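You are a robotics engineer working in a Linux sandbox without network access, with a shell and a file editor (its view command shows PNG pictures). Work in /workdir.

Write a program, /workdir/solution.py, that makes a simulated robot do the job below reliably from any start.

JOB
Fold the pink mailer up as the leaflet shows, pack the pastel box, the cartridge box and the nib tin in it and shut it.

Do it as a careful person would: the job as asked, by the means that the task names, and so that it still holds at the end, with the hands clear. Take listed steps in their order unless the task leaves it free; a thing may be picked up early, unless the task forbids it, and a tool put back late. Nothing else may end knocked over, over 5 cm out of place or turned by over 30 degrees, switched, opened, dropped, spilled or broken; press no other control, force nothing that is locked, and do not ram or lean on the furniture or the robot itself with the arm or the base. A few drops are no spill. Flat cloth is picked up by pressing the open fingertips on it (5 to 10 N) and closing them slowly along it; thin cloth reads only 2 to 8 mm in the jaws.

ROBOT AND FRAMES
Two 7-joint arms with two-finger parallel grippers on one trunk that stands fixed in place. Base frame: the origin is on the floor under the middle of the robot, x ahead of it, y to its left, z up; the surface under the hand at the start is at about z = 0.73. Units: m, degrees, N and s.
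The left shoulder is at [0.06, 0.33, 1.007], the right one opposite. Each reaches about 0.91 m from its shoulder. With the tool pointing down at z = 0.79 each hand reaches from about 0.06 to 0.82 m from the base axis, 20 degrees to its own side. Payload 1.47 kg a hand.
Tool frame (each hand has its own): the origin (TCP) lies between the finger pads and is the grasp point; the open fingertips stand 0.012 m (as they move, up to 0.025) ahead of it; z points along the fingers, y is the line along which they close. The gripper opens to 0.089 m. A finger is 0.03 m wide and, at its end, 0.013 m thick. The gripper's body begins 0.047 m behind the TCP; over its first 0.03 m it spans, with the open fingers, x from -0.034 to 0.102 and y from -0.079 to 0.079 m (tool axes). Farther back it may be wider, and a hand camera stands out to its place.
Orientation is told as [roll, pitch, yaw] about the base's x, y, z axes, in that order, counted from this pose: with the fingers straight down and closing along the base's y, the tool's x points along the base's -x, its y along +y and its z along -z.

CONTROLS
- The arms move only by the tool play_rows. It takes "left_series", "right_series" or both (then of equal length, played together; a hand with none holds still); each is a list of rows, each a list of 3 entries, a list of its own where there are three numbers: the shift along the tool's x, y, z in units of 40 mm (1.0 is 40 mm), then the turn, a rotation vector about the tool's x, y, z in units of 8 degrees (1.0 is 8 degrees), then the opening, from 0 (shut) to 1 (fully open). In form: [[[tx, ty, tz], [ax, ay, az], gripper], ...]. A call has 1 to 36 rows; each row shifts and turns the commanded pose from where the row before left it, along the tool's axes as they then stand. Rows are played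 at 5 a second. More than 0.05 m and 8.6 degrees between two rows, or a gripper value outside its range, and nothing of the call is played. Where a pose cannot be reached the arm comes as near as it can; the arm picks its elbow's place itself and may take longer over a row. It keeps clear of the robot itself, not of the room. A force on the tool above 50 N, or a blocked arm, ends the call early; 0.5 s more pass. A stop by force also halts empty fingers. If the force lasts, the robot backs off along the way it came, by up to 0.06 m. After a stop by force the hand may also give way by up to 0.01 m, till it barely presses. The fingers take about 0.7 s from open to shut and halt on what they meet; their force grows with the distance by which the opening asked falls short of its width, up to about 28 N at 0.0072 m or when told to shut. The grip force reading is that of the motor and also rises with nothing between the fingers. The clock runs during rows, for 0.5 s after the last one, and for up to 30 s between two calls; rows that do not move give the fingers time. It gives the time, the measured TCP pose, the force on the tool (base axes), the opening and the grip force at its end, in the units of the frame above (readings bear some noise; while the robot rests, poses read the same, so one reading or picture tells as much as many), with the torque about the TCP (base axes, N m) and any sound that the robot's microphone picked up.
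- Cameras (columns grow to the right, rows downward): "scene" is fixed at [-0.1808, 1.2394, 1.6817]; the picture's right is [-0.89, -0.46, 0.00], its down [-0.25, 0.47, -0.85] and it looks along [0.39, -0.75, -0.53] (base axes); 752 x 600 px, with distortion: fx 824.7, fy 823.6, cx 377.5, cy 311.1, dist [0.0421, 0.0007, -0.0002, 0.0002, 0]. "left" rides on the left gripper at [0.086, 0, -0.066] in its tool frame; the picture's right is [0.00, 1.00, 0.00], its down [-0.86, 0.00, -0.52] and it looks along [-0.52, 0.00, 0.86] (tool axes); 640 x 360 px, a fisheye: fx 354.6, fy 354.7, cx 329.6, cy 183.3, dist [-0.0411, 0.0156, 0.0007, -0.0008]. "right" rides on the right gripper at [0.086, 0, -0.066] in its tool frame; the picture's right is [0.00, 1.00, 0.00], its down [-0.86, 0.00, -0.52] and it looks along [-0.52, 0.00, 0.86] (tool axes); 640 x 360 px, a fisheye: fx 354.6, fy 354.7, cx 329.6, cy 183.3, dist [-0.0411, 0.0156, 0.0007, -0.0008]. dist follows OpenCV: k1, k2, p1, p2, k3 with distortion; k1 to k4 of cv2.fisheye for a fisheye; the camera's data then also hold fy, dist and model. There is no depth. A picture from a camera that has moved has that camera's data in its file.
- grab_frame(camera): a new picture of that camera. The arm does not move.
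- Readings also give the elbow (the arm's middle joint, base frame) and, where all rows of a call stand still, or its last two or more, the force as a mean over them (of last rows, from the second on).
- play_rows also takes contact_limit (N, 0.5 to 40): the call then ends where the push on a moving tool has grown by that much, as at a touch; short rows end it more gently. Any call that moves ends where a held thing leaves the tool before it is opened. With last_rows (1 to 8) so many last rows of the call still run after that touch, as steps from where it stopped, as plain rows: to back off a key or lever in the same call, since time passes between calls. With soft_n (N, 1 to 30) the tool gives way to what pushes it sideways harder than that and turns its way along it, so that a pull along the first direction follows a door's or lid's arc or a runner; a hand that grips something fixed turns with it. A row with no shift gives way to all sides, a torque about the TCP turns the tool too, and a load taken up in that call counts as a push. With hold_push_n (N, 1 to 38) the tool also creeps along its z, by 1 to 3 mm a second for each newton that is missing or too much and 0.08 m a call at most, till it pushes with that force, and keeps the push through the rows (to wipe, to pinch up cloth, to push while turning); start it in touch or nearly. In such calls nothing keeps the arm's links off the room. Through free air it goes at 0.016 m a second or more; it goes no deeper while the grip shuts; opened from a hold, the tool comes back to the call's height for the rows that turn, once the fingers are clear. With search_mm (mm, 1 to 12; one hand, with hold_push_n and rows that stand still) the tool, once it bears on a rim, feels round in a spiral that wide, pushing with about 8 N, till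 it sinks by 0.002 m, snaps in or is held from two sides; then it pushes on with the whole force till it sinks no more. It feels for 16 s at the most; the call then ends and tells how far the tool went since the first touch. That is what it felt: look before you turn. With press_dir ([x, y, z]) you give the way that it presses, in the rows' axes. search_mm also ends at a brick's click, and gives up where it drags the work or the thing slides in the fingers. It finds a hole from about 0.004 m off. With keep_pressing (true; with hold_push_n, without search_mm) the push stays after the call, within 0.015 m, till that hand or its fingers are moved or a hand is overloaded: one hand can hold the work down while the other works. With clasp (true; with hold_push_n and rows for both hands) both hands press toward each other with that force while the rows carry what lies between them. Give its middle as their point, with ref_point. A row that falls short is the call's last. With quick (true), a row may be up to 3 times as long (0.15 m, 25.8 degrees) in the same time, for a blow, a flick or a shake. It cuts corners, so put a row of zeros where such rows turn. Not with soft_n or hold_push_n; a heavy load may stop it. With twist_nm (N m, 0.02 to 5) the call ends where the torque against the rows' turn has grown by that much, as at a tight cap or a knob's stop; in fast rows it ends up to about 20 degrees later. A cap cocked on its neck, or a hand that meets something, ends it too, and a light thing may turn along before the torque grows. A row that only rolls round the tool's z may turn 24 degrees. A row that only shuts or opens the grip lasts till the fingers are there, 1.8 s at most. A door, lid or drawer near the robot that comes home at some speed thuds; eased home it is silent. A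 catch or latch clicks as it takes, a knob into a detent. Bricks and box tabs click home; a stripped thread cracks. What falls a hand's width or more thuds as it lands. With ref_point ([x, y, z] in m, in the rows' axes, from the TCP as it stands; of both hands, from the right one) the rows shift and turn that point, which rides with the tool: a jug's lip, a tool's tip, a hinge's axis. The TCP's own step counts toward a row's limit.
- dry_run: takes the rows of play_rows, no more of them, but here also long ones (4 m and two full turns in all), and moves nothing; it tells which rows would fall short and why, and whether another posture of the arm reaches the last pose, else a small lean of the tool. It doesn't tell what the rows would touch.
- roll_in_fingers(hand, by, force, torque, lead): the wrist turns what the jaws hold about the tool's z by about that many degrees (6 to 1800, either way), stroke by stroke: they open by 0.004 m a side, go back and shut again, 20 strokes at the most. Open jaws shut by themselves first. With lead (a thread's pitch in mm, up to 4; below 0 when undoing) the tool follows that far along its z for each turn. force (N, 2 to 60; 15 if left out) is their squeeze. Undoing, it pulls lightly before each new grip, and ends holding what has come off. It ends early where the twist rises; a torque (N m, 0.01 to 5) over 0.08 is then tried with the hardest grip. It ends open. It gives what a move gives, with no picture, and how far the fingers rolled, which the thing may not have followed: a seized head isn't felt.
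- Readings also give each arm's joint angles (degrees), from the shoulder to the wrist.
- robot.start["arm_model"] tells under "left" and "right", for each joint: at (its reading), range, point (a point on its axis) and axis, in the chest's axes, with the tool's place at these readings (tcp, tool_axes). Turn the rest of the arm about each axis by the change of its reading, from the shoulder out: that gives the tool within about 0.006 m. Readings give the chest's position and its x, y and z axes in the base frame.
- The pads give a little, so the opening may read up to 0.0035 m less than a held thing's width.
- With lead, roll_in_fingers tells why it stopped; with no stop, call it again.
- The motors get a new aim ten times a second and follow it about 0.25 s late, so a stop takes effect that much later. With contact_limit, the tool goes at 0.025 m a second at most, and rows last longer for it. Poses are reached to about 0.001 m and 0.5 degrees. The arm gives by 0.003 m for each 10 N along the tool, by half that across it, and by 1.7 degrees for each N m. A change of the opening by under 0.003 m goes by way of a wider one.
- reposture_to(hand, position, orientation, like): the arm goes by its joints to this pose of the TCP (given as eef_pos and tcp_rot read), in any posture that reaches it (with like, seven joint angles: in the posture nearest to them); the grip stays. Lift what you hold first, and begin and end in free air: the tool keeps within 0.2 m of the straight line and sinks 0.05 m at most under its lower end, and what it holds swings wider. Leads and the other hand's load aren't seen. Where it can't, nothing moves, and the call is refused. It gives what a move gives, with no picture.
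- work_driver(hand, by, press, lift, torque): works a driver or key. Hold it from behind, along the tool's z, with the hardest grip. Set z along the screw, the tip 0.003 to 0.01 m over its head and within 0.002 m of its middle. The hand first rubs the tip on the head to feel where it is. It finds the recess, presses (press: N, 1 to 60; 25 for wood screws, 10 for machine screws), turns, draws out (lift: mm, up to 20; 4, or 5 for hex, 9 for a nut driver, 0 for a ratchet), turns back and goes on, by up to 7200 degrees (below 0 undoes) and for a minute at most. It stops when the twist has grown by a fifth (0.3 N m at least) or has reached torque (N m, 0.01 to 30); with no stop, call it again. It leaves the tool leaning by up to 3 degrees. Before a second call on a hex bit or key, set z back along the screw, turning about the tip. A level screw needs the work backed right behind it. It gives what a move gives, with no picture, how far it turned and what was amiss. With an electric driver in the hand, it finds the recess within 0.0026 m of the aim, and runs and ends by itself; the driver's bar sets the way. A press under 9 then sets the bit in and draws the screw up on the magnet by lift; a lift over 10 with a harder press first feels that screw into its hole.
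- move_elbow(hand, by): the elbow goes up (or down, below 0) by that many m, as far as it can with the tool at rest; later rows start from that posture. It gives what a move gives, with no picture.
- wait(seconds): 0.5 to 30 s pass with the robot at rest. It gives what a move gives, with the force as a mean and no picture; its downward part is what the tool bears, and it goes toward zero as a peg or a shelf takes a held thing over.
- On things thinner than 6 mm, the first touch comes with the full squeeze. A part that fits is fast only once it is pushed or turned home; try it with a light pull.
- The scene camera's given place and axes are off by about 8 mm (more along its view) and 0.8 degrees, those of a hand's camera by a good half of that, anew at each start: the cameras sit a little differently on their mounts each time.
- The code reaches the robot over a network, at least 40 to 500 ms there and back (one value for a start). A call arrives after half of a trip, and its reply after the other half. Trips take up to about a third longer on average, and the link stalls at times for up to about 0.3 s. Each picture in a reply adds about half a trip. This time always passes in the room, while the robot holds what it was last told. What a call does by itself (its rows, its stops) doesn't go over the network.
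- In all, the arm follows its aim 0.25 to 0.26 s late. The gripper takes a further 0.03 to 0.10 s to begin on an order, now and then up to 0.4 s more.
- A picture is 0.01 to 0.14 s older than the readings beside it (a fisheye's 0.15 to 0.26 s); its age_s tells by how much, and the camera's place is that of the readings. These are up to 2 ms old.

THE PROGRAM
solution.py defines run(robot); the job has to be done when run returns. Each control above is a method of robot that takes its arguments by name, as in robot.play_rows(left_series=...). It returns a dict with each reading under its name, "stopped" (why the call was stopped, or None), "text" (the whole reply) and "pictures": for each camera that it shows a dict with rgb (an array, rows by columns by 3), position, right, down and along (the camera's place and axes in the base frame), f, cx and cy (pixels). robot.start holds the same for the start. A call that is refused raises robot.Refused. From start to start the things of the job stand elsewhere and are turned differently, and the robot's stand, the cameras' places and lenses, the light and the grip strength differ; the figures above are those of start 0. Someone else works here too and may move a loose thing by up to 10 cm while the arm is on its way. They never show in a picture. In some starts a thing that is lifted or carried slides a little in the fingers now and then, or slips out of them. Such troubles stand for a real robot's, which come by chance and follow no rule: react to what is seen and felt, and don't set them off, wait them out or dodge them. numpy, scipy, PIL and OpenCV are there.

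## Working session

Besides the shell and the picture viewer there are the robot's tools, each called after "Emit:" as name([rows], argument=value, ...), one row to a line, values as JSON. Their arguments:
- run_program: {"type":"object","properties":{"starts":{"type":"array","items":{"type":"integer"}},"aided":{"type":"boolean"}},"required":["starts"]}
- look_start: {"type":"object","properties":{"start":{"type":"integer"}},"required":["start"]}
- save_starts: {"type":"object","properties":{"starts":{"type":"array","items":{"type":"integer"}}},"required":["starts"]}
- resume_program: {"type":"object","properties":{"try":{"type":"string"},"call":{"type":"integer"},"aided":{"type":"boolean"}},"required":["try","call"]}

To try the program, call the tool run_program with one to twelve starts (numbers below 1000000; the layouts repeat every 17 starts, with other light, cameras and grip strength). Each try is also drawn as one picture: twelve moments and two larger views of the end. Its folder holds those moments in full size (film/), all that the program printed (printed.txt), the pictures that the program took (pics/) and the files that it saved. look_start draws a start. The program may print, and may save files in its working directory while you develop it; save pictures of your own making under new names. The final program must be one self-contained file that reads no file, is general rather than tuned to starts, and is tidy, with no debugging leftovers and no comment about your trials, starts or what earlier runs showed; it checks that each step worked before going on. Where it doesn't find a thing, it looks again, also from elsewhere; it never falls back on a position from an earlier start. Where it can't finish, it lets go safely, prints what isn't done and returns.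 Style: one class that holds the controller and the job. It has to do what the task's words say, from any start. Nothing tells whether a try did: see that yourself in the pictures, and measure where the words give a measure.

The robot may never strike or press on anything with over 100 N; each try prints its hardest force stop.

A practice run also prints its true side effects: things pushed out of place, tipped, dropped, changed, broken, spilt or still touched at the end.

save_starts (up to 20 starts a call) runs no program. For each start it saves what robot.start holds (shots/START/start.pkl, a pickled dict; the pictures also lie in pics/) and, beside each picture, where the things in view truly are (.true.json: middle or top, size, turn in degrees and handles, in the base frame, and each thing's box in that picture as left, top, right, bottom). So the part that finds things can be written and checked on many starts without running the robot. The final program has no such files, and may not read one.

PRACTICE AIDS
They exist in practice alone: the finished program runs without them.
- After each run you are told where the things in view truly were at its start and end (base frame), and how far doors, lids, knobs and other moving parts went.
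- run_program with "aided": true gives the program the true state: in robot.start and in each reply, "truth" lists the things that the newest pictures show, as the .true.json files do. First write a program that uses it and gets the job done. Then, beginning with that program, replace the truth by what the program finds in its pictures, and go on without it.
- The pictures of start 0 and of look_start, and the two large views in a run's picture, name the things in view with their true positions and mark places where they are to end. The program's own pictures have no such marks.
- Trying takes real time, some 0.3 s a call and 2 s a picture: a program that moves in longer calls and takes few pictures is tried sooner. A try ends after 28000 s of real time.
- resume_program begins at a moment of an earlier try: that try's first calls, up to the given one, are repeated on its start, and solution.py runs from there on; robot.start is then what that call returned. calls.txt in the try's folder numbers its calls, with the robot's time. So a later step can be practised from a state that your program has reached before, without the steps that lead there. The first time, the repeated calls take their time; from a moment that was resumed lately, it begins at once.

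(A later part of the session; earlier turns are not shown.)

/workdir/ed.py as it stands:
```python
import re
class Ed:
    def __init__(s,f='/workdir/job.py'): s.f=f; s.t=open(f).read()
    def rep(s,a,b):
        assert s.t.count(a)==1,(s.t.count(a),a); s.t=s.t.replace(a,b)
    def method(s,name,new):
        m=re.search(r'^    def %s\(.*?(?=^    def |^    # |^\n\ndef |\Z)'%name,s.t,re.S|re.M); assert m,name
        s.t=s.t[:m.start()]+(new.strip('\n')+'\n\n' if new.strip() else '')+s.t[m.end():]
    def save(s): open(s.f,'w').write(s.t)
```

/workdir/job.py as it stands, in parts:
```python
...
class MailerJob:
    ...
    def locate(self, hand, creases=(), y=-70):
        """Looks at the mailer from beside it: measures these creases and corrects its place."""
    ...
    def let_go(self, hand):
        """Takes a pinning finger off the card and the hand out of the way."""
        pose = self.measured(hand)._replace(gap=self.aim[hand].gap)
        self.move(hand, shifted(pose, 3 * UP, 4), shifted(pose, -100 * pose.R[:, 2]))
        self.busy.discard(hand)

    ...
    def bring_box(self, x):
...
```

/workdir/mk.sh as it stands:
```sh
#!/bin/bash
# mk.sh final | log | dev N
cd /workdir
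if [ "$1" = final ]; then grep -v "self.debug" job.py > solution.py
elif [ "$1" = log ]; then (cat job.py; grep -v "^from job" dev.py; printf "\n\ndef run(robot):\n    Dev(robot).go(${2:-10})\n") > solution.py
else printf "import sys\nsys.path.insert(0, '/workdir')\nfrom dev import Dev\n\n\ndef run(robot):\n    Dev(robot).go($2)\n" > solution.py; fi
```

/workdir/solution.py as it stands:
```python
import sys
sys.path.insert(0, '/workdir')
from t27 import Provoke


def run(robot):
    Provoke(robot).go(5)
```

```bash
cd /workdir; for s in 337 332 327; do echo == $s; sed -n '/MARK after fold_back/,$p' runs/162_start$s/log.txt | grep -E "SEE|PEEK|^!|MARK" | cut -c1-230 | head -24; done; sed -n '/MARK after fold_ears/,$p' runs/162_start332/log.txt | cut -c1-220 | head -24
```

```text
== 337
MARK after fold_back [] call 144 t 351.6 wall 292
PEEK 149 pinned [490.  -80.7 -91.9] tilt 0 fw=92 bw=87 rfe=-18 lfe=-18 lbe=-20
SEE 151 r steady_floor:1388<fold_ears:1391 [490.1 -80.  -91.6] err [-0.6  0.1  0.3] q=0.95/0.3 fw=93/92 bw=85/87 l=2/1 rfe=-18/-18 rbe=-6/ lfe=-16/-18 lbe=-25/-20
SEE 159 r fold_ears:1392 [491.2 -80.4 -91.6] err [-0.5  0.2  0.4] q=0.94/0.4 fw=91/92 bw=78/79 l=-1/1 rfe=-18/-18 rbe=86/87 lfe=-16/-18 lbe=-24/-19
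SEE 164 r fold_ears:1393 [492.6 -80.5 -91.8] err [-0.3  1.   0. ] q=0.94/0.4 fw=89/92 bw=80/79 l=-1/1 rfe=94/90 rbe=86/87 lfe=-18/-18 lbe=-18/-19
SEE 167 l fold_ears:1396 [488.1 -55.5 -94.8] err [  3.5  16.6 -14.7] q=0.42/0.8 fw=65/ bw=88/ l=-6/1 rfe=94/90 rbe=92/87 lfe=-18/-18 lbe=-55/-16
SEE 169 l fold_ears:1396 [471.  -55.3 -80.2] err [0.2 0.3 0.1] q=0.97/0.2 fw=70/ bw=81/81 l=-0/1 rfe=86/90 rbe=87/87 lfe=-18/-18 lbe=-20/
MARK after fold_ears ['right'] call 170 t 408.6 wall 346
PEEK 175 pinned [470.8 -55.  -80.3] tilt 0 fw=72 bw=81 rfe=90 rbe=87 lfe=-18
SEE 177 l steady_floor:1388<fold_ears:1391 [468.5 -55.  -81. ] err [-0.4 -2.4 -0.8] q=0.83/0.3 fw=84/72 bw=77/81 l=3/1 rfe=95/90 rbe=86/87 lfe=-16/-18 lbe=-20/
SEE 185 l fold_ears:1392 [469.  -55.  -80.9] err [-0.5 -3.  -0.9] q=0.83/0.3 fw=84/72 bw=74/79 l=4/1 rfe=95/90 rbe=86/87 lfe=-15/-18 lbe=85/84
SEE 190 l fold_ears:1393 [474.3 -55.8 -80.9] err [ 0.  -0.   0.2] q=0.93/0.3 fw=83/84 bw=79/79 l=1/1 rfe=94/90 rbe=86/87 lfe=92/90 lbe=85/84
MARK after fold_ears ['left'] call 191 t 463.0 wall 401
PEEK 193 end [474.3 -55.5 -81.1] tilt 0 fw=84 bw=79 rfe=90 rbe=87 lfe=90 lbe=84
== 332
MARK after fold_back [] call 145 t 374.0 wall 304
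PEEK 151 pinned [ 483. -135.  -90.] tilt 0 fw=103 bw=87 rfe=-12 rbe=-6 lfe=-12 lbe=-19
SEE 153 r steady_floor:1388<fold_ears:1391 [ 481.6 -134.9  -89.6] err [-0.1 -1.4  0.4] q=0.96/0.2 fw=98/103 bw=87/87 l=0/1 rfe=-11/-12 rbe=-9/-6 lfe=-9/-12 lbe=-18/-19
SEE 159 r fold_ears:1392 [ 481.6 -135.1  -90. ] err [-0.2 -0.5  0.3] q=0.99/0.2 fw=99/102 bw=78/78 l=-0/1 rfe=-11/-12 rbe=85/86 lfe=-10/-12 lbe=-23/-19
SEE 164 r fold_ears:1393 [ 496.2 -127.1  -80.1] err [-0.  -0.4 -0.1] q=0.66/0.3 fw=97/103 bw=78/78 l=25/1 rfe=89/ rbe=84/86 lfe=-15/-12 lbe=-18/-19
SEE 166 r fold_ears:1393 [ 496.  -127.6  -79.8] err [ 0.4 -0.7  0.3] q=0.92/0.3 fw=98/102 bw=77/78 l=1/1 rfe=91/2 rbe=85/86 lfe=-12/-12 lbe=-19/-19
PEEK 173 pinned [ 499.2 -124.1  -81.6] tilt 0 fw=80 bw=78 rbe=86 lfe=-12 lbe=-19
SEE 175 r steady_floor:1388<fold_ears:1393 [ 497.9 -124.3  -81.4] err [-0.  -1.3  0.2] q=0.96/0.3 fw=81/79 bw=78/78 l=-2/1 rfe=-1/2 rbe=86/86 lfe=-12/-12 lbe=-23/-19
SEE 180 r fold_ears:1393 [ 503.9 -122.8  -78.6] err [ 0.4 -0.1  0.3] q=0.94/0.3 fw=77/79 bw=78/78 l=-0/1 rfe=94/92 rbe=82/85 lfe=-18/-12 lbe=-18/-19
SEE 183 l fold_ears:1396 [ 501.1 -122.1  -78.6] err [-0.  -0.8 -0.3] q=0.93/0.2 fw=73/ bw=75/ l=5/1 rfe=92/92 rbe=83/85 lfe=-2/-12 lbe=-22/
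MARK after fold_ears ['right'] call 184 t 462.9 wall 390
PEEK 189 pinned [ 502.8 -121.8  -78.4] tilt 0 fw=79 bw=78 rfe=92 rbe=85 lfe=-12
SEE 193 l steady_floor:1388<fold_ears:1391 [ 501.7 -122.2  -78.6] err [ 0.1 -1.4 -0.4] q=0.91/0.2 fw=73/79 bw=75/78 l=10/1 rfe=91/92 rbe=85/85 lfe=-7/-12 lbe=-22/
!  195 left fold_back_ear:1118<fold_ears:1392 left hand out of reach, approached as far as the arm can: row 1 (row 1: joint 2, 7 at its end (1 is at the shoulder); short by 0.008 m and 1.0 degrees)
!  197 left fold_back_ear:1120<fold_ears:1392 left hand out of reach, approached as far as the arm can: row 1 (row 1: joint 2, 7 at its end (1 is at the shoulder); short by 0.009 m and 1.0 degrees)
SEE 201 l fold_ears:1392 [ 502.3 -121.9  -78.4] err [-0.3 -1.7 -0.2] q=0.91/0.2 fw=73/79 bw=74/78 l=9/1 rfe=91/92 rbe=85/85 lfe=-2/-12 lbe=-22/
!  203 left fold_back_ear:1118<fold_ears:1392 left hand out of reach, approached as far as the arm can: row 1 (row 1: joint 2, 7 at its end (1 is at the shoulder); short by 0.009 m and 1.0 degrees)
!  205 left fold_back_ear:1120<fold_ears:1392 left hand out of reach, approached as far as the arm can: row 1 (row 1: joint 2, 7 at its end (1 is at the shoulder); short by 0.007 m and 1.0 degrees)
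SEE 209 l fold_ears:1392 [ 503.1 -121.7  -78.2] err [-0.1 -0.9 -0.2] q=0.94/0.2 fw=89/79 bw=75/78 l=10/1 rfe=94/92 rbe=85/85 lfe=-1/-12 lbe=-22/
!  211 left fold_back_ear:1118<fold_ears:1392 left hand out of reach, approached as far as the arm can: row 1 (row 1: joint 2, 7 at its end (1 is at the shoulder); short by 0.008 m and 1.0 degrees)
!  213 left fold_back_ear:1120<fold_ears:1392 left hand out of reach, approached as far as the arm can: row 1 (row 1: joint 2, 7 at its end (1 is at the shoulder); short by 0.008 m and 1.0 degrees)
SEE 217 l fold_ears:1392 [ 503.1 -121.8  -78.2] err [ 0.  -1.1 -0.4] q=0.88/0.2 fw=75/79 bw=75/78 l=6/1 rfe=97/92 rbe=85/85 lfe=0/-12 lbe=-22/
!  219 left fold_back_ear:1118<fold_ears:1392 left hand out of reach, approached as far as the arm can: row 1 (row 1: joint 2, 7 at its end (1 is at the shoulder); short by 0.009 m and 1.0 degrees)
!  221 left fold_back_ear:1120<fold_ears:1392 left hand out of reach, approached as far as the arm can: row 1 (row 1: joint 2, 7 at its end (1 is at the shoulder); short by 0.009 m and 1.0 degrees)
== 327
MARK after fold_back [] call 138 t 379.8 wall 297
PEEK 144 pinned [478.9 -41.5 -91.8] tilt 0 fw=92 bw=87 rfe=-18 lfe=-18 lbe=-19
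SEE 146 r steady_floor:1388<fold_ears:1391 [478.8 -42.2 -91.5] err [ 0.6 -0.1  0.3] q=0.96/0.3 fw=93/92 bw=86/87 l=1/1 rfe=-19/-18 rbe=-8/ lfe=-16/-18 lbe=-22/-19
SEE 153 r fold_ears:1392 [479.  -42.3 -91.3] err [ 0.8 -0.   0.6] q=0.90/0.3 fw=91/91 bw=78/78 l=-0/1 rfe=-18/-18 rbe=86/86 lfe=-15/-18 lbe=-22/-19
SEE 160 r fold_ears:1393 [480.3 -42.1 -91.6] err [ 0.6  0.3 -0.3] q=0.93/0.3 fw=88/91 bw=79/78 l=0/1 rfe=93/89 rbe=83/86 lfe=-18/-17 lbe=-18/-19
SEE 163 l fold_ears:1396 [467.6 -27.5 -96.8] err [ 18.5   1.5 -19.8] q=0.23/0.8 fw=90/ bw=75/ l=0/0 rfe=93/89 rbe=76/86 lfe=-18/-17 lbe=-25/-15
SEE 165 l fold_ears:1396 [462.8 -11.1 -76.9] err [ 1.1  0.2 -0.2] q=0.93/0.3 fw=69/ bw=80/ l=-0/0 rfe=84/89 rbe=82/86 lfe=10/-17 lbe=-18/-15
MARK after fold_ears ['right'] call 166 t 451.2 wall 362
PEEK 171 pinned [462.6 -10.  -76.8] tilt 0 fw=72 bw=80 rfe=89 rbe=86 lfe=-17
SEE 173 l steady_floor:1388<fold_ears:1391 [459.4 -10.5 -77.9] err [-0.2 -3.2 -1.2] q=0.79/0.3 fw=76/72 bw=75/80 l=3/0 rfe=95/89 rbe=86/86 lfe=2/-17 lbe=-19/
SEE 181 l fold_ears:1392 [460.3 -10.2 -77.8] err [-0.3 -3.7 -1.5] q=0.76/0.3 fw=77/72 bw=74/79 l=4/0 rfe=96/89 rbe=86/86 lfe=2/-17 lbe=84/84
SEE 186 l fold_ears:1393 [466.8 -10.4 -77.5] err [ 0.4  0.2 -0.4] q=0.93/0.3 fw=81/83 bw=79/79 l=-1/0 rfe=93/89 rbe=86/86 lfe=91/92 lbe=83/84
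MARK after fold_ears ['left'] call 187 t 512.5 wall 424
PEEK 189 end [466.9 -10.  -77.2] tilt 0 fw=83 bw=79 rfe=89 rbe=86 lfe=92 lbe=84
MARK after fold_ears ['right'] call 184 t 462.9 wall 390
  185 r t=465 glide:402<fly:406 tip=[ 58.4  -1.1 103.1] err=[ 1.1 -0.2  0.3] F=[ 0.3  0.9 -0.2] gap=3.1 q=[-36, 10, 50, 131, 12, 38, 82] el=1289 oF=[-0.3 -0.5  0.4]
  186 r t=469 hold:450<pin_floor:1048 tip=[32.4 -3.4  6.5] err=[0.6 2.2 4.9] F=[-1.1 -0.3 10.1] gap=2.6 q=[-24, 26, 40, 134, -3, 21, 93] el=1255 oF=[-0.8  0.2 -0.2]
  187 r t=471 hold:457<pin_floor:1048 tip=[32.3 -4.6  6.3] err=[ 0.5  1.2 10.6] F=[ 0.3 -6.9 23.4] gap=0.2 q=[-24, 26, 39, 134, -4, 21, 93] el=1252 oF=[ 0.3 -0.7 -0.2]
  188 r t=472 hold:457<pin_floor:1048 tip=[32.3 -4.8  6.2] err=[ 0.5  2.5 11.9] F=[ 0.7 -7.1 26. ] gap=0.0 q=[-24, 25, 39, 134, -4, 20, 93] el=1252 oF=[-0.1  0.3 -0.1]
PEEK 189 pinned [ 502.8 -121.8  -78.4] tilt 0 fw=79 bw=78 rfe=92 rbe=85 lfe=-12
  190 l t=476 glide:402<make_way:422 tip=[-561.9    6.8  279.2] err=[-0.6 -3.1 -0.8] F=[-0.4  0.1  0.2] gap=88.8 q=[129, 28, -151, 131, 13, 75, 61] el=1284 oF=[ 0.6 -6.7 26.1]
  191 l t=481 make_way:424<limber:428 tip=[-560.7    9.9  279.9] err=[ 0.5 -0.1 -0.1] F=[ 0.6  0.2 -0.7] gap=88.8 q=[-17, -24, 0, 131, 0, 73, 74] el=1297 oF=[ 0.5 -6.3 25.9]
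  192 l t=486 glide:402<fly:406 tip=[-139.8  -70.4  197.4] err=[ 0.2 -0.4  0.2] F=[0.3 0.1 0.1] gap=88.8 q=[146, -40, -87, 115, -42, 73, -149] el=1236 oF=[ 0.7 -6.  25.5]
SEE 193 l steady_floor:1388<fold_ears:1391 [ 501.7 -122.2  -78.6] err [ 0.1 -1.4 -0.4] q=0.91/0.2 fw=73/79 bw=75/78 l=10/1 rfe=91/92 rbe=85/85 lfe=-7/-12 lbe=-22/
  194 l t=495 glide:402<fly:406 tip=[-163.5   91.7   23. ] err=[ 0.4 -0.3 -1. ] F=[-0.1 -0.3  0.4] gap=0.1 q=[124, -116, -94, 133, -137, 76, 176] el=876 oF=[-1.5 -4.8 23.3]
!  195 left fold_back_ear:1118<fold_ears:1392 left hand out of reach, approached as far as the arm can: row 1 (row 1: joint 2, 7 at its end (1 is at the shoulder); short by 0.008 m and 1.0 degrees)
  195 l t=496 fold_back_ear:1118<fold_ears:1392 tip=[-157.3   92.9   23.6] err=[0. 0. 0.] F=[ 0.3 -0.2  0. ] gap=0.1 q=[125, -116, -94, 132, -137, 76, 175] el=875 oF=[ 0.1 -3.3 23.2]
!  197 left fold_back_ear:1120<fold_ears:1392 left hand out of reach, approached as far as the arm can: row 1 (row 1: joint 2, 7 at its end (1 is at the shoulder); short by 0.009 m and 1.0 degrees)
  197 l t=504 fold_back_ear:1120<fold_ears:1392 tip=[-153.7   90.    23.8] err=[0. 0. 0.] F=[ 0.1  0.4 -0.4] gap=0.1 q=[126, -116, -93, 131, -136, 76, 175] el=880 oF=[-0.6 -3.1 23.6]
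  198 l t=509 glide:402<make_way:422 tip=[-560.5    9.8  280.3] err=[ 0.9 -0.1  0.3] F=[-0.6 -0.2 -0. ] gap=88.7 q=[104, -100, -40, 122, -68, 137, 141] el=999 oF=[-0.2 -3.8 22.7]
  199 l t=512 make_way:424<limber:428 tip=[-561.1    9.4  280.1] err=[ 0.3 -0.5  0.1] F=[-0.  -0.2 -0.2] gap=88.7 q=[-17, -24, 0, 131, 0, 73, 73] el=1297 oF=[-0.  -2.6 22.3]
  200 l t=518 glide:402<fly:406 tip=[-138.8  -69.3  197.2] err=[ 1.2  0.7 -0. ] F=[ 0.2 -0.  -0.6] gap=88.7 q=[146, -40, -87, 115, -42, 73, -149] el=1233 oF=[-0.7 -3.4 22.7]
SEE 201 l fold_ears:1392 [ 502.3 -121.9  -78.4] err [-0.3 -1.7 -0.2] q=0.91/0.2 fw=73/79 bw=74/78 l=9/1 rfe=91/92 rbe=85/85 lfe=-2/-12 lbe=-22/
  202 l t=526 glide:402<fly:406 tip=[-164.2   92.    24.4] err=[-0.2  0.   0.4] F=[0.4 0.  0.9] gap=0.0 q=[124, -116, -94, 133, -137, 77, 175] el=875 oF=[-0.4 -3.  22.2]
!  203 left fold_back_ear:1118<fold_ears:1392 left hand out of reach, approached as far as the arm can: row 1 (row 1: joint 2, 7 at its end (1 is at the shoulder); short by 0.009 m and 1.0 degrees)
  203 l t=528 fold_back_ear:1118<fold_ears:1392 tip=[-158.5   93.5   24.4] err=[0. 0. 0.] F=[-0.  -0.7  0.6] gap=0.0 q=[125, -116, -93, 132, -137, 76, 175] el=872 oF=[-0.1 -3.5 23.2]
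!  205 left fold_back_ear:1120<fold_ears:1392 left hand out of reach, approached as far as the arm can: row 1 (row 1: joint 2, 7 at its end (1 is at the shoulder); short by 0.007 m and 1.0 degrees)
  205 l t=535 fold_back_ear:1120<fold_ears:1392 tip=[-153.6   89.8   24.8] err=[0. 0. 0.] F=[-0.4 -0.8 -0.2] gap=0.0 q=[126, -116, -93, 132, -136, 77, 175] el=878 oF=[ 0.4 -3.  22.5]
```

View /workdir/runs/162_start332/film.png

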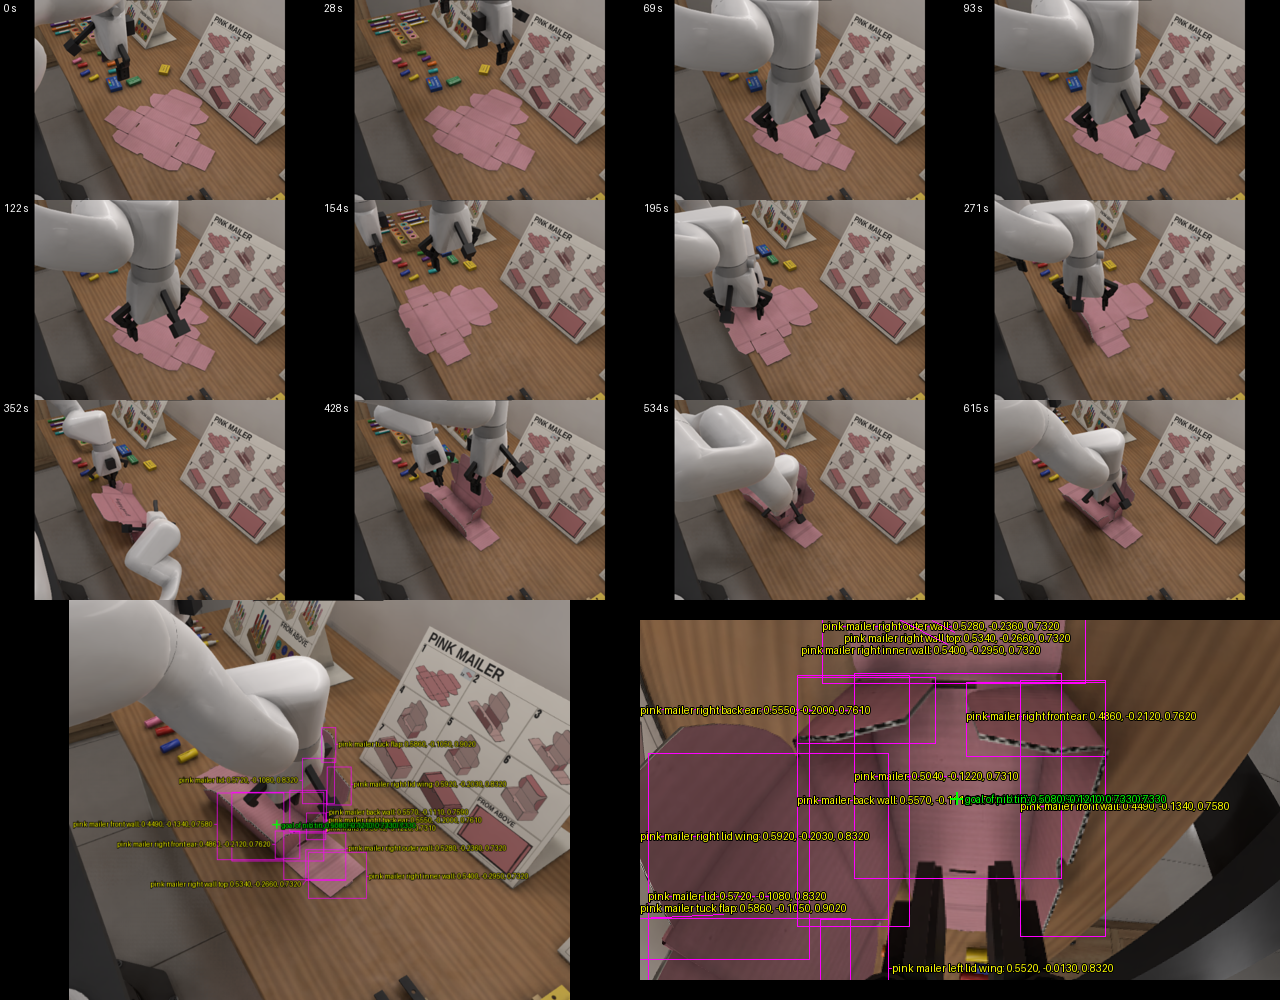

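```bash
cd /workdir && python - <<'E'
from ed import Ed
e=Ed()
e.rep("if self.folds.get('front wall', 0) > 95:","if self.folds.get('front wall', 0) > 93:")
e.rep('''        if hand == 'right':
            self.let_go('left')
            self.locate('left')

    def fold_side''','''        if hand == 'right':
            self.let_go('left')
            self.locate('left')
            self.bring_box(self.bench.real)

    def fold_side''')
e.save()
E
cp job.py job_v21.py; ./mk.sh final && python -c "import ast;ast.parse(open('solution.py').read());print('ok')"; awk '{ if (length($0)>128) print FILENAME": "FNR": "length($0) }' solution.py; diff job_v20.py job.py; for d in runs/159_* runs/160_*; do grep "SEE" $d/log.txt | grep -E " l fold_ears" | head -1 | cut -c1-70; grep "SEE" $d/log.txt | grep -E "fold_back" | tail -1 | cut -c1-90; done | head -50
```

```text
ok
446,448c446,448
<     def hold(self, hand, pose, height, push=28):
<         """Pins the card to the table with the shut fingers."""
<         self.fly(hand, shifted(pose, -100 * pose.R[:, 2]), height)
---
>     def hold(self, hand, pose, height, push=28, aside=0):
>         """Pins the card to the table with the shut fingers, which come down so far aside of their spot."""
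>         self.fly(hand, shifted(pose, aside - 100 * pose.R[:, 2]), height)
450c450,451
<         self.move(hand, shifted(pose, -20 * pose.R[:, 2], 20), *self.land(hand, pose, 5), rest=1)
---
>         self.move(hand, shifted(pose, aside - 20 * pose.R[:, 2], 20), shifted(pose, aside + 8 * UP, 8),
>                   *self.land(hand, pose, 5), rest=1)
674a676,678
>                 if self.folds.get('front wall', 0) > 93:
>                     # The wall hides its ear against the floor, but a folded ear would not let it lean in.
>                     self.folds[hand + ' front ear'] = 0
1043c1047,1048
<         self.hold(hand, stance(self.half(hand), (x, y, CARD), 0, lean, gap, (15, 0)), 110)
---
>         """Pins the floor; the hand slides forward into place, so that its knuckle meets the front wall from inside."""
>         self.hold(hand, stance(self.half(hand), (x, y, CARD), 0, lean, gap, (15, 0)), 110, aside=12 * self.box.axes[:, 1])
1378c1383,1386
<     def fold_ears(self, hand):
---
>     def steady_floor(self, hand):
>         """Has the other hand pin the floor afresh for this one."""
>         if OTHER[hand] in self.busy:
>             self.let_go(OTHER[hand])
1380a1389,1391
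> 
>     def fold_ears(self, hand):
>         self.steady_floor(hand)
1382c1393
<         self.attempt(hand, self.fold_front_ear, hand + ' front ear', 65, 40)
---
>         self.attempt(hand, self.fold_front_ear, hand + ' front ear', 65, 40, self.steady_floor)
1385a1397
>             self.bring_box(self.bench.real)
SEE 186 l fold_ears:1370 [482.2 -75.4 -90.3] err None q=0.95/0.2 fw=77
SEE 164 l fold_back:1360 [481.3 -74.6 -91.4] err None q=0.96/0.2 fw=95/ bw=88/ l=1/ rfe=-1
SEE 160 l fold_ears:1370 [480.7 -79.7 -88.5] err None q=0.97/0.3 fw=74
SEE 138 l fold_back:1360 [479.  -80.7 -90. ] err None q=0.94/0.3 fw=73/ bw=88/ l=0/ rfe=-1
SEE 183 l fold_ears:1370 [483.  -24.5 -89.3] err None q=0.96/0.2 fw=76
SEE 162 l fold_back:1360 [479.9 -25.2 -90.9] err None q=0.97/0.2 fw=96/ bw=87/ l=1/ rfe=-1
SEE 263 l fold_ears:1370 [482.6 -29.7 -89.4] err None q=0.95/0.2 fw=76
SEE 240 r bring_box:1315<fold_back:1361 [480.2 -29.5 -90.3] err None q=0.98/0.2 fw=93/ bw=
SEE 170 l fold_ears:1370 [483.  -23.  -88.5] err None q=0.95/0.2 fw=79
SEE 145 r bring_box:1315<fold_back:1361 [480.3 -23.5 -90.2] err None q=0.98/0.2 fw=95/ bw=
SEE 167 l fold_ears:1370 [ 469.3 -138.3  -88. ] err None q=0.90/0.2 fw
SEE 144 l fold_back:1360 [ 467.7 -139.4  -89.7] err None q=0.96/0.2 fw=90/ bw=87/ l=1/ rfe
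SEE 234 l fold_ears:1370 [486.3 -78.2 -88.8] err None q=0.92/0.2 fw=73
SEE 211 l fold_back:1360 [483.5 -77.1 -90.9] err None q=0.95/0.3 fw=89/ bw=87/ l=1/ rfe=-1
SEE 158 l fold_ears:1370 [462.9 -28.8 -86.7] err None q=0.94/0.2 fw=77
SEE 136 l fold_back:1360 [460.8 -29.3 -88.4] err None q=0.96/0.2 fw=91/ bw=88/ l=1/ rfe=-1
SEE 239 l fold_ears:1370 [ 512.5 -170.   -90. ] err None q=0.96/0.2 fw
SEE 214 l fold_back:1360 [ 511.3 -169.9  -91.5] err None q=0.95/0.2 fw=83/ bw=88/ l=0/ rfe
SEE 170 l fold_ears:1370 [481.9 -33.7 -89. ] err None q=0.93/0.2 fw=75
SEE 148 l fold_back:1360 [481.2 -34.3 -90.4] err None q=0.93/0.3 fw=74/ bw=86/ l=1/ rfe=-1
SEE 178 l fold_ears:1370 [481.  -24.3 -89.4] err None q=0.93/0.2 fw=77
SEE 154 r bring_box:1315<fold_back:1361 [479.8 -23.7 -90.2] err None q=0.99/0.2 fw=94/ bw=
SEE 164 l fold_ears:1382 [483.  -23.3 -88.8] err None q=0.96/0.2 fw=75
SEE 140 r bring_box:1327<fold_back:1373 [480.8 -24.2 -89.9] err None q=0.96/0.2 fw=93/ bw=
SEE 166 l fold_ears:1382 [ 483.2 -129.4  -89.1] err None q=0.95/0.2 fw
SEE 143 l fold_back:1372 [ 481.4 -130.4  -90.2] err None q=0.96/0.2 fw=89/ bw=87/ l=1/ rfe
SEE 177 l fold_ears:1382 [ 482.5 -126.1  -88.4] err None q=0.96/0.2 fw
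SEE 153 r bring_box:1327<fold_back:1373 [ 481.  -126.8  -89.9] err None q=0.97/0.2 fw=96/ 
SEE 195 l fold_ears:1382 [468.  -91.9 -84.4] err None q=0.96/0.2 fw=77
SEE 173 l fold_back:1372 [466.  -92.  -85.5] err None q=0.94/0.2 fw=92/ bw=87/ l=1/ rfe=-1
SEE 147 l fold_ears:1382 [ 483.3 -127.2  -89.1] err None q=0.96/0.2 fw
SEE 125 l fold_back:1372 [ 480.7 -127.6  -90.6] err None q=0.95/0.2 fw=92/ bw=88/ l=1/ rfe
SEE 188 l fold_ears:1382 [484.1 -82.1 -89.1] err None q=0.94/0.2 fw=82
SEE 162 l fold_back:1372 [482.7 -83.1 -91. ] err None q=0.97/0.2 fw=96/ bw=87/ l=1/ rfe=-1
SEE 169 l fold_ears:1382 [480.8 -81.  -89.1] err None q=0.93/0.2 fw=76
SEE 146 l fold_back:1372 [480.1 -80.4 -90.3] err None q=0.94/0.2 fw=93/ bw=87/ l=1/ rfe=-1
SEE 169 l fold_ears:1382 [479.6 -21.7 -88. ] err None q=0.94/0.2 fw=74
SEE 143 l fold_back:1372 [478.7 -22.2 -90.3] err None q=0.96/0.2 fw=97/ bw=86/ l=-0/ rfe=-
SEE 272 l fold_ears:1382 [483.  -32.1 -88.7] err None q=0.95/0.2 fw=74
SEE 248 r bring_box:1327<fold_back:1373 [480.5 -32.2 -89.8] err None q=0.96/0.2 fw=91/ bw=
SEE 168 l fold_ears:1382 [480.9 -22.7 -89. ] err None q=0.93/0.2 fw=75
SEE 144 r bring_box:1327<fold_back:1373 [480.4 -22.9 -90. ] err None q=0.97/0.2 fw=92/ bw=
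SEE 182 l fold_ears:1382 [ 482.3 -126.8  -87.9] err None q=0.93/0.2 fw
SEE 161 r bring_box:1327<fold_back:1373 [ 480.9 -127.2  -89.8] err None q=0.91/0.2 fw=90/ 
```

Emit:
run_program(starts=[338,339,340,341,342,343,344,345,346,347,348,349])

```text
start 338: the program ran to its end; ended at 431 s after 148 calls; force stops 0; side effects: none; picture: runs/163_start338/film.png
truly, at the start (base frame, m): pink mailer middle [0.474, -0.134, 0.731], turned -18.0 degrees; pastel box middle [0.407, 0.253, 0.739], turned 125.0 degrees; pink mailer inside top [0.475, -0.13, 0.733], turned -18.0 degrees; cartridge box middle [0.408, 0.164, 0.738], turned -15.0 degrees; nib tin middle [0.527, 0.145, 0.738], turned -148.0 degrees; pink mailer front wall middle [0.451, -0.206, 0.731], turned to 0.0 degrees (shut 90.0, open 0.0); yellow art marker cap middle [0.428, 0.336, 0.74], turned 102.0 degrees; pink mailer left front ear middle [0.35, -0.173, 0.731], turned to -0.0 degrees (shut 90.0, open 0.0); pink mailer left outer wall middle [0.364, -0.098, 0.731], turned to -0.0 degrees (shut 90.0, open 0.0); teal art marker cap middle [0.52, 0.339, 0.74], turned 82.0 degrees; pink mailer left wall top middle [0.334, -0.089, 0.731], turned to -0.0 degrees (shut 90.0, open 0.0); pink mailer right front ear middle [0.552, -0.238, 0.731], turned to -0.0 degrees (shut 90.0, open 0.0); pink mailer left lid wing middle [0.428, 0.04, 0.731], turned to 0.0 degrees (shut 90.0, open 0.0); pink mailer back wall middle [0.497, -0.061, 0.731], turned to -0.0 degrees (shut 90.0, open 0.0); blue art marker cap middle [0.407, 0.386, 0.74], turned 102.0 degrees; pink mailer left back ear middle [0.396, -0.03, 0.731], turned to 0.0 degrees (shut 90.0, open 0.0)
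truly, at the end (base frame, m): pink mailer middle [0.41, -0.02, 0.732], turned -91.0 degrees; pastel box middle [0.622, 0.332, 0.739], turned -90.0 degrees; pink mailer inside top [0.414, -0.02, 0.733], turned -91.0 degrees; cartridge box middle [0.646, 0.222, 0.738], turned -90.0 degrees; nib tin middle [0.554, 0.26, 0.738], turned 90.0 degrees; pink mailer left back ear middle [0.486, 0.086, 0.732], turned to 0.1 degrees (shut 90.0, open 0.0); pink mailer left outer wall middle [0.412, 0.096, 0.732], turned to 0.2 degrees (shut 90.0, open 0.0); pink mailer left front ear middle [0.353, 0.085, 0.758], turned to -26.7 degrees (shut 90.0, open 0.0); pink mailer left wall top middle [0.412, 0.127, 0.732], turned to -0.0 degrees (shut 90.0, open 0.0); pink mailer left inner wall middle [0.412, 0.157, 0.732], turned to -0.0 degrees (shut 90.0, open 0.0); pink mailer back wall middle [0.487, -0.02, 0.732], turned to 0.1 degrees (shut 90.0, open 0.0); pink mailer front wall middle [0.362, -0.019, 0.759], turned to 90.9 degrees (shut 90.0, open 0.0); pink mailer left lid wing middle [0.563, 0.076, 0.732], turned to 0.0 degrees (shut 90.0, open 0.0); pink mailer lid middle [0.562, -0.021, 0.732], turned to -0.1 degrees (shut 90.0, open 0.0); pink mailer right back ear middle [0.485, -0.127, 0.732], turned to 0.2 degrees (shut 90.0, open 0.0); pink mailer right front ear middle [0.351, -0.123, 0.758], turned to -26.7 degrees (shut 90.0, open 0.0)
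truly, parts that move: pink mailer front wall turns from 90 (shut) to 0 (open) degrees: 0 at the start, -0.1 to 152 on the way, 90.9 at the end; pink mailer left front ear turns from 90 (shut) to 0 (open) degrees: -0 at the start, -49.5 to 0.1 on the way, -26.7 at the end; pink mailer left outer wall turns from 90 (shut) to 0 (open) degrees: -0 at the start, -0 to 0.2 on the way, 0.2 at the end; pink mailer left wall top turns from 90 (shut) to 0 (open) degrees: -0 at the start, -0 to -0 on the way, -0 at the end; pink mailer right front ear turns from 90 (shut) to 0 (open) degrees: -0 at the start, -49.5 to -0 on the way, -26.7 at the end; pink mailer left lid wing turns from 90 (shut) to 0 (open) degrees: 0 at the start, -0.1 to 0 on the way, 0 at the end; pink mailer back wall turns from 90 (shut) to 0 (open) degrees: -0 at the start, -0 to 0.5 on the way, 0.1 at the end; pink mailer left back ear turns from 90 (shut) to 0 (open) degrees: 0 at the start, 0 to 0.1 on the way, 0.1 at the end
Stopped: the front wall would not stay folded. Not done: the front wall, the back wall, the right ears, the left ears, the left wall, the right wall, the tuck flap and wings, packing, shutting the lid.

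start 339: the program ran to its end; ended at 1061 s after 439 calls; force stops 0; side effects: none; picture: runs/163_start339/film.png
truly, at the start (base frame, m): pink mailer middle [0.554, -0.183, 0.733], turned 45.0 degrees; pastel box middle [0.329, 0.118, 0.739], turned 135.0 degrees; pink mailer inside top [0.551, -0.181, 0.734], turned 45.0 degrees; cartridge box middle [0.324, -0.17, 0.738], turned 38.0 degrees; nib tin middle [0.509, 0.168, 0.738], turned 154.0 degrees; pink mailer right lid wing middle [0.514, -0.008, 0.732], turned to 0.5 degrees (shut 90.0, open 0.0); pink mailer left back ear middle [0.426, -0.206, 0.732], turned to 0.4 degrees (shut 90.0, open 0.0); teal art marker cap middle [0.42, 0.239, 0.74], turned 82.0 degrees; pink mailer left lid wing middle [0.378, -0.146, 0.732], turned to 0.6 degrees (shut 90.0, open 0.0); pink mailer left outer wall middle [0.473, -0.266, 0.733], turned to -0.2 degrees (shut 90.0, open 0.0); pink mailer left wall top middle [0.451, -0.288, 0.733], turned to -0.1 degrees (shut 90.0, open 0.0); pink mailer tuck flap middle [0.396, -0.027, 0.732], turned to 0.3 degrees (shut 90.0, open 0.0); pink mailer left inner wall middle [0.43, -0.309, 0.733], turned to 0.2 degrees (shut 90.0, open 0.0); pink mailer back wall middle [0.5, -0.13, 0.732], turned to 1.0 degrees (shut 90.0, open 0.0); orange art marker cap middle [0.436, 0.291, 0.74], turned 89.0 degrees; pink mailer right back ear middle [0.575, -0.055, 0.732], turned to 0.4 degrees (shut 90.0, open 0.0)
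truly, at the end (base frame, m): pink mailer middle [0.498, -0.028, 0.731], turned -92.0 degrees; pastel box middle [0.497, -0.032, 0.742], turned 177.0 degrees; pink mailer inside top [0.502, -0.029, 0.733], turned -92.0 degrees; cartridge box middle [0.488, -0.078, 0.741], turned -3.0 degrees; nib tin middle [0.489, 0.016, 0.741], turned 177.0 degrees; pink mailer lid middle [0.498, -0.028, 0.784], turned to 91.4 degrees (shut 90.0, open 0.0); pink mailer left wall top middle [0.501, 0.057, 0.787], turned to 78.5 degrees (shut 90.0, open 0.0); pink mailer front wall middle [0.448, -0.027, 0.759], turned to 89.1 degrees (shut 90.0, open 0.0); pink mailer tuck flap middle [0.451, -0.027, 0.758], turned to 88.1 degrees (shut 90.0, open 0.0); pink mailer left lid wing middle [0.501, 0.047, 0.764], turned to 93.5 degrees (shut 90.0, open 0.0); pink mailer left inner wall middle [0.5, 0.053, 0.761], turned to 100.6 degrees (shut 90.0, open 0.0); pink mailer left front ear middle [0.472, 0.058, 0.758], turned to 89.4 degrees (shut 90.0, open 0.0); pink mailer left outer wall middle [0.501, 0.06, 0.759], turned to 89.6 degrees (shut 90.0, open 0.0); pink mailer right wall top middle [0.495, -0.114, 0.787], turned to 79.9 degrees (shut 90.0, open 0.0); pink mailer back wall middle [0.546, -0.03, 0.759], turned to 91.3 degrees (shut 90.0, open 0.0); pink mailer right lid wing middle [0.496, -0.104, 0.764], turned to 93.6 degrees (shut 90.0, open 0.0)
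truly, parts that move: pink mailer right lid wing turns from 90 (shut) to 0 (open) degrees: 0.5 at the start, 0.5 to 172 on the way, 93.6 at the end; pink mailer left back ear turns from 90 (shut) to 0 (open) degrees: 0.4 at the start, -38.3 to 144.6 on the way, 89.4 at the end; pink mailer left lid wing turns from 90 (shut) to 0 (open) degrees: 0.6 at the start, 0.4 to 172 on the way, 93.5 at the end; pink mailer left outer wall turns from 90 (shut) to 0 (open) degrees: -0.2 at the start, -14.2 to 90.6 on the way, 89.6 at the end; pink mailer left wall top turns from 90 (shut) to 0 (open) degrees: -0.1 at the start, -0.2 to 81.4 on the way, 78.5 at the end; pink mailer tuck flap turns from 90 (shut) to 0 (open) degrees: 0.3 at the start, 0 to 110.4 on the way, 88.1 at the end; pink mailer left inner wall turns from 90 (shut) to 0 (open) degrees: 0.2 at the start, -0 to 123.9 on the way, 100.6 at the end; pink mailer back wall turns from 90 (shut) to 0 (open) degrees: 1 at the start, -0 to 92.8 on the way, 91.3 at the end
The mailer is folded, packed and shut.

start 340: the program ran to its end; ended at 909 s after 354 calls; force stops 0; side effects: none; picture: runs/163_start340/film.png
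truly, at the start (base frame, m): pink mailer middle [0.336, -0.126, 0.731], turned -103.0 degrees; pastel box middle [0.499, 0.161, 0.739], turned -111.0 degrees; pink mailer inside top [0.34, -0.126, 0.733], turned -103.0 degrees; cartridge box middle [0.599, 0.105, 0.738], turned -114.0 degrees; nib tin middle [0.302, 0.188, 0.738], turned -58.0 degrees; teal art marker cap middle [0.42, 0.289, 0.74], turned 82.0 degrees; orange art marker cap middle [0.436, 0.341, 0.74], turned 89.0 degrees; yellow art marker cap middle [0.328, 0.286, 0.74], turned 102.0 degrees; purple art marker cap middle [0.43, 0.392, 0.74], turned 98.0 degrees; blue art marker cap middle [0.307, 0.336, 0.74], turned 102.0 degrees; pink mailer back wall middle [0.411, -0.143, 0.731], turned to -0.0 degrees (shut 90.0, open 0.0); pink mailer lid middle [0.484, -0.159, 0.731], turned to -0.0 degrees (shut 90.0, open 0.0); green art marker cap middle [0.429, 0.446, 0.74], turned 80.0 degrees; pink mailer left inner wall middle [0.376, 0.047, 0.731], turned to -0.0 degrees (shut 90.0, open 0.0); pink mailer left lid wing middle [0.506, -0.065, 0.731], turned to 0.0 degrees (shut 90.0, open 0.0); pink mailer left back ear middle [0.433, -0.039, 0.731], turned to 0.0 degrees (shut 90.0, open 0.0)
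truly, at the end (base frame, m): pink mailer middle [0.492, -0.021, 0.731], turned -88.0 degrees; pastel box middle [0.49, -0.024, 0.742], turned -179.0 degrees; pink mailer inside top [0.496, -0.02, 0.733], turned -88.0 degrees; cartridge box middle [0.484, -0.07, 0.741], turned -179.0 degrees; nib tin middle [0.48, 0.021, 0.741], turned 1.0 degrees; pink mailer lid middle [0.493, -0.021, 0.784], turned to 91.4 degrees (shut 90.0, open 0.0); pink mailer left wall top middle [0.49, 0.065, 0.787], turned to 78.5 degrees (shut 90.0, open 0.0); pink mailer front wall middle [0.443, -0.022, 0.759], turned to 89.1 degrees (shut 90.0, open 0.0); pink mailer tuck flap middle [0.446, -0.022, 0.758], turned to 88.1 degrees (shut 90.0, open 0.0); pink mailer left lid wing middle [0.491, 0.055, 0.764], turned to 93.8 degrees (shut 90.0, open 0.0); pink mailer left inner wall middle [0.49, 0.061, 0.761], turned to 100.6 degrees (shut 90.0, open 0.0); pink mailer left front ear middle [0.461, 0.064, 0.758], turned to 89.4 degrees (shut 90.0, open 0.0); pink mailer left outer wall middle [0.49, 0.068, 0.759], turned to 89.6 degrees (shut 90.0, open 0.0); pink mailer right wall top middle [0.495, -0.106, 0.787], turned to 79.7 degrees (shut 90.0, open 0.0); pink mailer back wall middle [0.541, -0.019, 0.759], turned to 91.4 degrees (shut 90.0, open 0.0); pink mailer right lid wing middle [0.496, -0.096, 0.764], turned to 93.6 degrees (shut 90.0, open 0.0)
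truly, parts that move: pink mailer back wall turns from 90 (shut) to 0 (open) degrees: -0 at the start, -0 to 92.8 on the way, 91.4 at the end; pink mailer lid turns from 90 (shut) to 0 (open) degrees: -0 at the start, -5.4 to 91.4 on the way, 91.4 at the end; pink mailer left inner wall turns from 90 (shut) to 0 (open) degrees: -0 at the start, -0 to 122.1 on the way, 100.6 at the end; pink mailer left lid wing turns from 90 (shut) to 0 (open) degrees: 0 at the start, 0 to 172 on the way, 93.8 at the end; pink mailer left back ear turns from 90 (shut) to 0 (open) degrees: 0 at the start, -37.7 to 146.8 on the way, 89.4 at the end; pink mailer left wall top turns from 90 (shut) to 0 (open) degrees: -0 at the start, -0.2 to 82 on the way, 78.5 at the end; pink mailer left front ear turns from 90 (shut) to 0 (open) degrees: -0 at the start, -38.8 to 172 on the way, 89.4 at the end; pink mailer left outer wall turns from 90 (shut) to 0 (open) degrees: -0 at the start, -11 to 90.5 on the way, 89.6 at the end
The mailer is folded, packed and shut.

start 341: the program ran to its end; ended at 929 s after 379 calls; force stops 0; side effects: none; picture: runs/163_start341/film.png
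truly, at the start (base frame, m): pink mailer middle [0.638, -0.341, 0.731], turned -170.0 degrees; pastel box middle [0.448, 0.005, 0.739], turned 169.0 degrees; pink mailer inside top [0.639, -0.345, 0.733], turned -170.0 degrees; cartridge box middle [0.75, -0.038, 0.738], turned -73.0 degrees; nib tin middle [0.592, -0.019, 0.738], turned -21.0 degrees; yellow art marker cap middle [0.478, 0.136, 0.74], turned 102.0 degrees; blue art marker cap middle [0.457, 0.186, 0.74], turned 102.0 degrees; teal art marker cap middle [0.57, 0.139, 0.74], turned 82.0 degrees; orange art marker cap middle [0.586, 0.191, 0.74], turned 89.0 degrees; red art marker cap middle [0.467, 0.247, 0.74], turned 87.0 degrees; purple art marker cap middle [0.58, 0.242, 0.74], turned 98.0 degrees; pink mailer right inner wall middle [0.464, -0.372, 0.731], turned to -0.0 degrees (shut 90.0, open 0.0); pink mailer right front ear middle [0.52, -0.286, 0.731], turned to -0.0 degrees (shut 90.0, open 0.0); pink art marker cap middle [0.456, 0.292, 0.74], turned 103.0 degrees; pink mailer right wall top middle [0.493, -0.367, 0.731], turned to -0.0 degrees (shut 90.0, open 0.0); pink mailer right outer wall middle [0.524, -0.361, 0.731], turned to -0.0 degrees (shut 90.0, open 0.0)
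truly, at the end (base frame, m): pink mailer middle [0.489, -0.141, 0.731], turned -90.0 degrees; pink mailer lid middle [0.489, -0.141, 0.784], turned to 91.4 degrees (shut 90.0, open 0.0); pink mailer right wall top middle [0.49, -0.226, 0.787], turned to 79.6 degrees (shut 90.0, open 0.0); pink mailer front wall middle [0.439, -0.141, 0.759], turned to 87.8 degrees (shut 90.0, open 0.0); pink mailer tuck flap middle [0.443, -0.141, 0.758], turned to 88.1 degrees (shut 90.0, open 0.0); pink mailer right lid wing middle [0.491, -0.216, 0.764], turned to 93.8 degrees (shut 90.0, open 0.0); pink mailer right front ear middle [0.461, -0.226, 0.758], turned to 89.4 degrees (shut 90.0, open 0.0); pink mailer right inner wall middle [0.49, -0.222, 0.761], turned to 99.5 degrees (shut 90.0, open 0.0); pink mailer right outer wall middle [0.49, -0.229, 0.759], turned to 89.6 degrees (shut 90.0, open 0.0); pink mailer left wall top middle [0.488, -0.056, 0.787], turned to 78.6 degrees (shut 90.0, open 0.0); pink mailer back wall middle [0.537, -0.14, 0.759], turned to 91.4 degrees (shut 90.0, open 0.0); pink mailer left lid wing middle [0.49, -0.065, 0.764], turned to 93.8 degrees (shut 90.0, open 0.0); pink mailer left inner wall middle [0.488, -0.059, 0.761], turned to 100.5 degrees (shut 90.0, open 0.0); pink mailer left front ear middle [0.46, -0.056, 0.758], turned to 89.4 degrees (shut 90.0, open 0.0); pink mailer left outer wall middle [0.488, -0.052, 0.759], turned to 89.6 degrees (shut 90.0, open 0.0); yellow art marker cap middle [0.478, 0.136, 0.74], turned 102.0 degrees
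truly, parts that move: pink mailer right inner wall turns from 90 (shut) to 0 (open) degrees: -0 at the start, -0 to 123.9 on the way, 99.5 at the end; pink mailer right front ear turns from 90 (shut) to 0 (open) degrees: -0 at the start, -27.9 to 172 on the way, 89.4 at the end; pink mailer right wall top turns from 90 (shut) to 0 (open) degrees: -0 at the start, -0 to 82.8 on the way, 79.6 at the end; pink mailer right outer wall turns from 90 (shut) to 0 (open) degrees: -0 at the start, -0 to 90.6 on the way, 89.6 at the end; pink mailer right back ear turns from 90 (shut) to 0 (open) degrees: 0 at the start, -39.3 to 147.4 on the way, 89.4 at the end; pink mailer right lid wing turns from 90 (shut) to 0 (open) degrees: 0 at the start, 0 to 172 on the way, 93.8 at the end; pink mailer front wall turns from 90 (shut) to 0 (open) degrees: 0 at the start, -0.1 to 146.8 on the way, 87.8 at the end; pink mailer left front ear turns from 90 (shut) to 0 (open) degrees: -0 at the start, -27.9 to 171.7 on the way, 89.4 at the end
The mailer is folded, packed and shut.

start 342: the program ran to its end; ended at 1041 s after 379 calls; force stops 0; side effects: none; picture: runs/163_start342/film.png
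truly, at the start (base frame, m): pink mailer middle [0.591, -0.082, 0.731], turned 137.0 degrees; pastel box middle [0.474, 0.207, 0.739], turned 110.0 degrees; pink mailer inside top [0.588, -0.085, 0.733], turned 137.0 degrees; cartridge box middle [0.796, 0.192, 0.738], turned 99.0 degrees; nib tin middle [0.591, 0.153, 0.738], turned 88.0 degrees; yellow art marker cap middle [0.478, 0.286, 0.74], turned 102.0 degrees; blue art marker cap middle [0.457, 0.336, 0.74], turned 102.0 degrees; pink mailer right lid wing middle [0.416, -0.126, 0.731], turned to 0.0 degrees (shut 90.0, open 0.0); pink mailer tuck flap middle [0.438, -0.244, 0.731], turned to -0.0 degrees (shut 90.0, open 0.0); pink mailer lid middle [0.487, -0.192, 0.731], turned to -0.0 degrees (shut 90.0, open 0.0); teal art marker cap middle [0.57, 0.289, 0.74], turned 82.0 degrees; red art marker cap middle [0.467, 0.397, 0.74], turned 87.0 degrees; orange art marker cap middle [0.586, 0.341, 0.74], turned 89.0 degrees; pink mailer back wall middle [0.538, -0.138, 0.731], turned to -0.0 degrees (shut 90.0, open 0.0); pink mailer right back ear middle [0.462, -0.064, 0.731], turned to 0.0 degrees (shut 90.0, open 0.0); purple art marker cap middle [0.58, 0.392, 0.74], turned 98.0 degrees
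truly, at the end (base frame, m): pink mailer middle [0.464, -0.007, 0.731], turned -80.0 degrees; pastel box middle [0.463, -0.01, 0.742], turned 9.0 degrees; pink mailer inside top [0.468, -0.007, 0.733], turned -80.0 degrees; cartridge box middle [0.464, -0.056, 0.741], turned -171.0 degrees; nib tin middle [0.447, 0.034, 0.741], turned 9.0 degrees; pink mailer lid middle [0.465, -0.007, 0.784], turned to 92.6 degrees (shut 90.0, open 0.0); pink mailer left wall top middle [0.45, 0.076, 0.787], turned to 80.2 degrees (shut 90.0, open 0.0); pink mailer front wall middle [0.415, -0.016, 0.759], turned to 88.9 degrees (shut 90.0, open 0.0); pink mailer tuck flap middle [0.419, -0.015, 0.758], turned to 86.8 degrees (shut 90.0, open 0.0); pink mailer left lid wing middle [0.453, 0.067, 0.764], turned to 94.4 degrees (shut 90.0, open 0.0); pink mailer left front ear middle [0.422, 0.072, 0.758], turned to 89.4 degrees (shut 90.0, open 0.0); pink mailer left inner wall middle [0.45, 0.073, 0.761], turned to 99.0 degrees (shut 90.0, open 0.0); pink mailer left outer wall middle [0.449, 0.08, 0.759], turned to 89.6 degrees (shut 90.0, open 0.0); pink mailer right wall top middle [0.479, -0.091, 0.787], turned to 79.5 degrees (shut 90.0, open 0.0); pink mailer back wall middle [0.512, 0.001, 0.759], turned to 90.2 degrees (shut 90.0, open 0.0); pink mailer right lid wing middle [0.479, -0.082, 0.764], turned to 94.2 degrees (shut 90.0, open 0.0)
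truly, parts that move: pink mailer right lid wing turns from 90 (shut) to 0 (open) degrees: 0 at the start, -0.1 to 172 on the way, 94.2 at the end; pink mailer tuck flap turns from 90 (shut) to 0 (open) degrees: -0 at the start, -0 to 111.2 on the way, 86.8 at the end; pink mailer lid turns from 90 (shut) to 0 (open) degrees: -0 at the start, -6 to 92.6 on the way, 92.6 at the end; pink mailer back wall turns from 90 (shut) to 0 (open) degrees: -0 at the start, -0 to 92.8 on the way, 90.2 at the end; pink mailer right back ear turns from 90 (shut) to 0 (open) degrees: 0 at the start, -38.8 to 147.9 on the way, 89.4 at the end; pink mailer left lid wing turns from 90 (shut) to 0 (open) degrees: 0 at the start, 0 to 172 on the way, 94.4 at the end; pink mailer left back ear turns from 90 (shut) to 0 (open) degrees: 0 at the start, -38.1 to 146 on the way, 89.4 at the end; pink mailer right outer wall turns from 90 (shut) to 0 (open) degrees: -0 at the start, -0 to 90.5 on the way, 89.6 at the end
The mailer is folded, packed and shut.

start 343: the program ran to its end; ended at 1183 s after 472 calls; force stops 0; side effects: am yellow/cap was pushed out of place; picture: runs/163_start343/film.png
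truly, at the start (base frame, m): pink mailer middle [0.592, -0.103, 0.732], turned 139.0 degrees; pastel box middle [0.47, 0.104, 0.739], turned -73.0 degrees; pink mailer inside top [0.59, -0.106, 0.734], turned 139.0 degrees; cartridge box middle [0.673, -0.003, 0.738], turned 89.0 degrees; nib tin middle [0.614, 0.153, 0.738], turned 45.0 degrees; pink mailer tuck flap middle [0.446, -0.272, 0.732], turned to 0.1 degrees (shut 90.0, open 0.0); pink mailer right lid wing middle [0.42, -0.155, 0.732], turned to 0.2 degrees (shut 90.0, open 0.0); pink mailer lid middle [0.493, -0.218, 0.731], turned to 0.1 degrees (shut 90.0, open 0.0); yellow art marker cap middle [0.428, 0.186, 0.74], turned 102.0 degrees; blue art marker cap middle [0.407, 0.236, 0.74], turned 102.0 degrees; pink mailer right back ear middle [0.463, -0.091, 0.732], turned to 0.1 degrees (shut 90.0, open 0.0); pink mailer right inner wall middle [0.458, 0.012, 0.733], turned to 0.2 degrees (shut 90.0, open 0.0); pink mailer back wall middle [0.542, -0.161, 0.732], turned to 1.0 degrees (shut 90.0, open 0.0); pink mailer left lid wing middle [0.566, -0.281, 0.732], turned to 0.3 degrees (shut 90.0, open 0.0); teal art marker cap middle [0.52, 0.189, 0.74], turned 82.0 degrees; pink mailer right wall top middle [0.481, -0.007, 0.732], turned to 0.3 degrees (shut 90.0, open 0.0)
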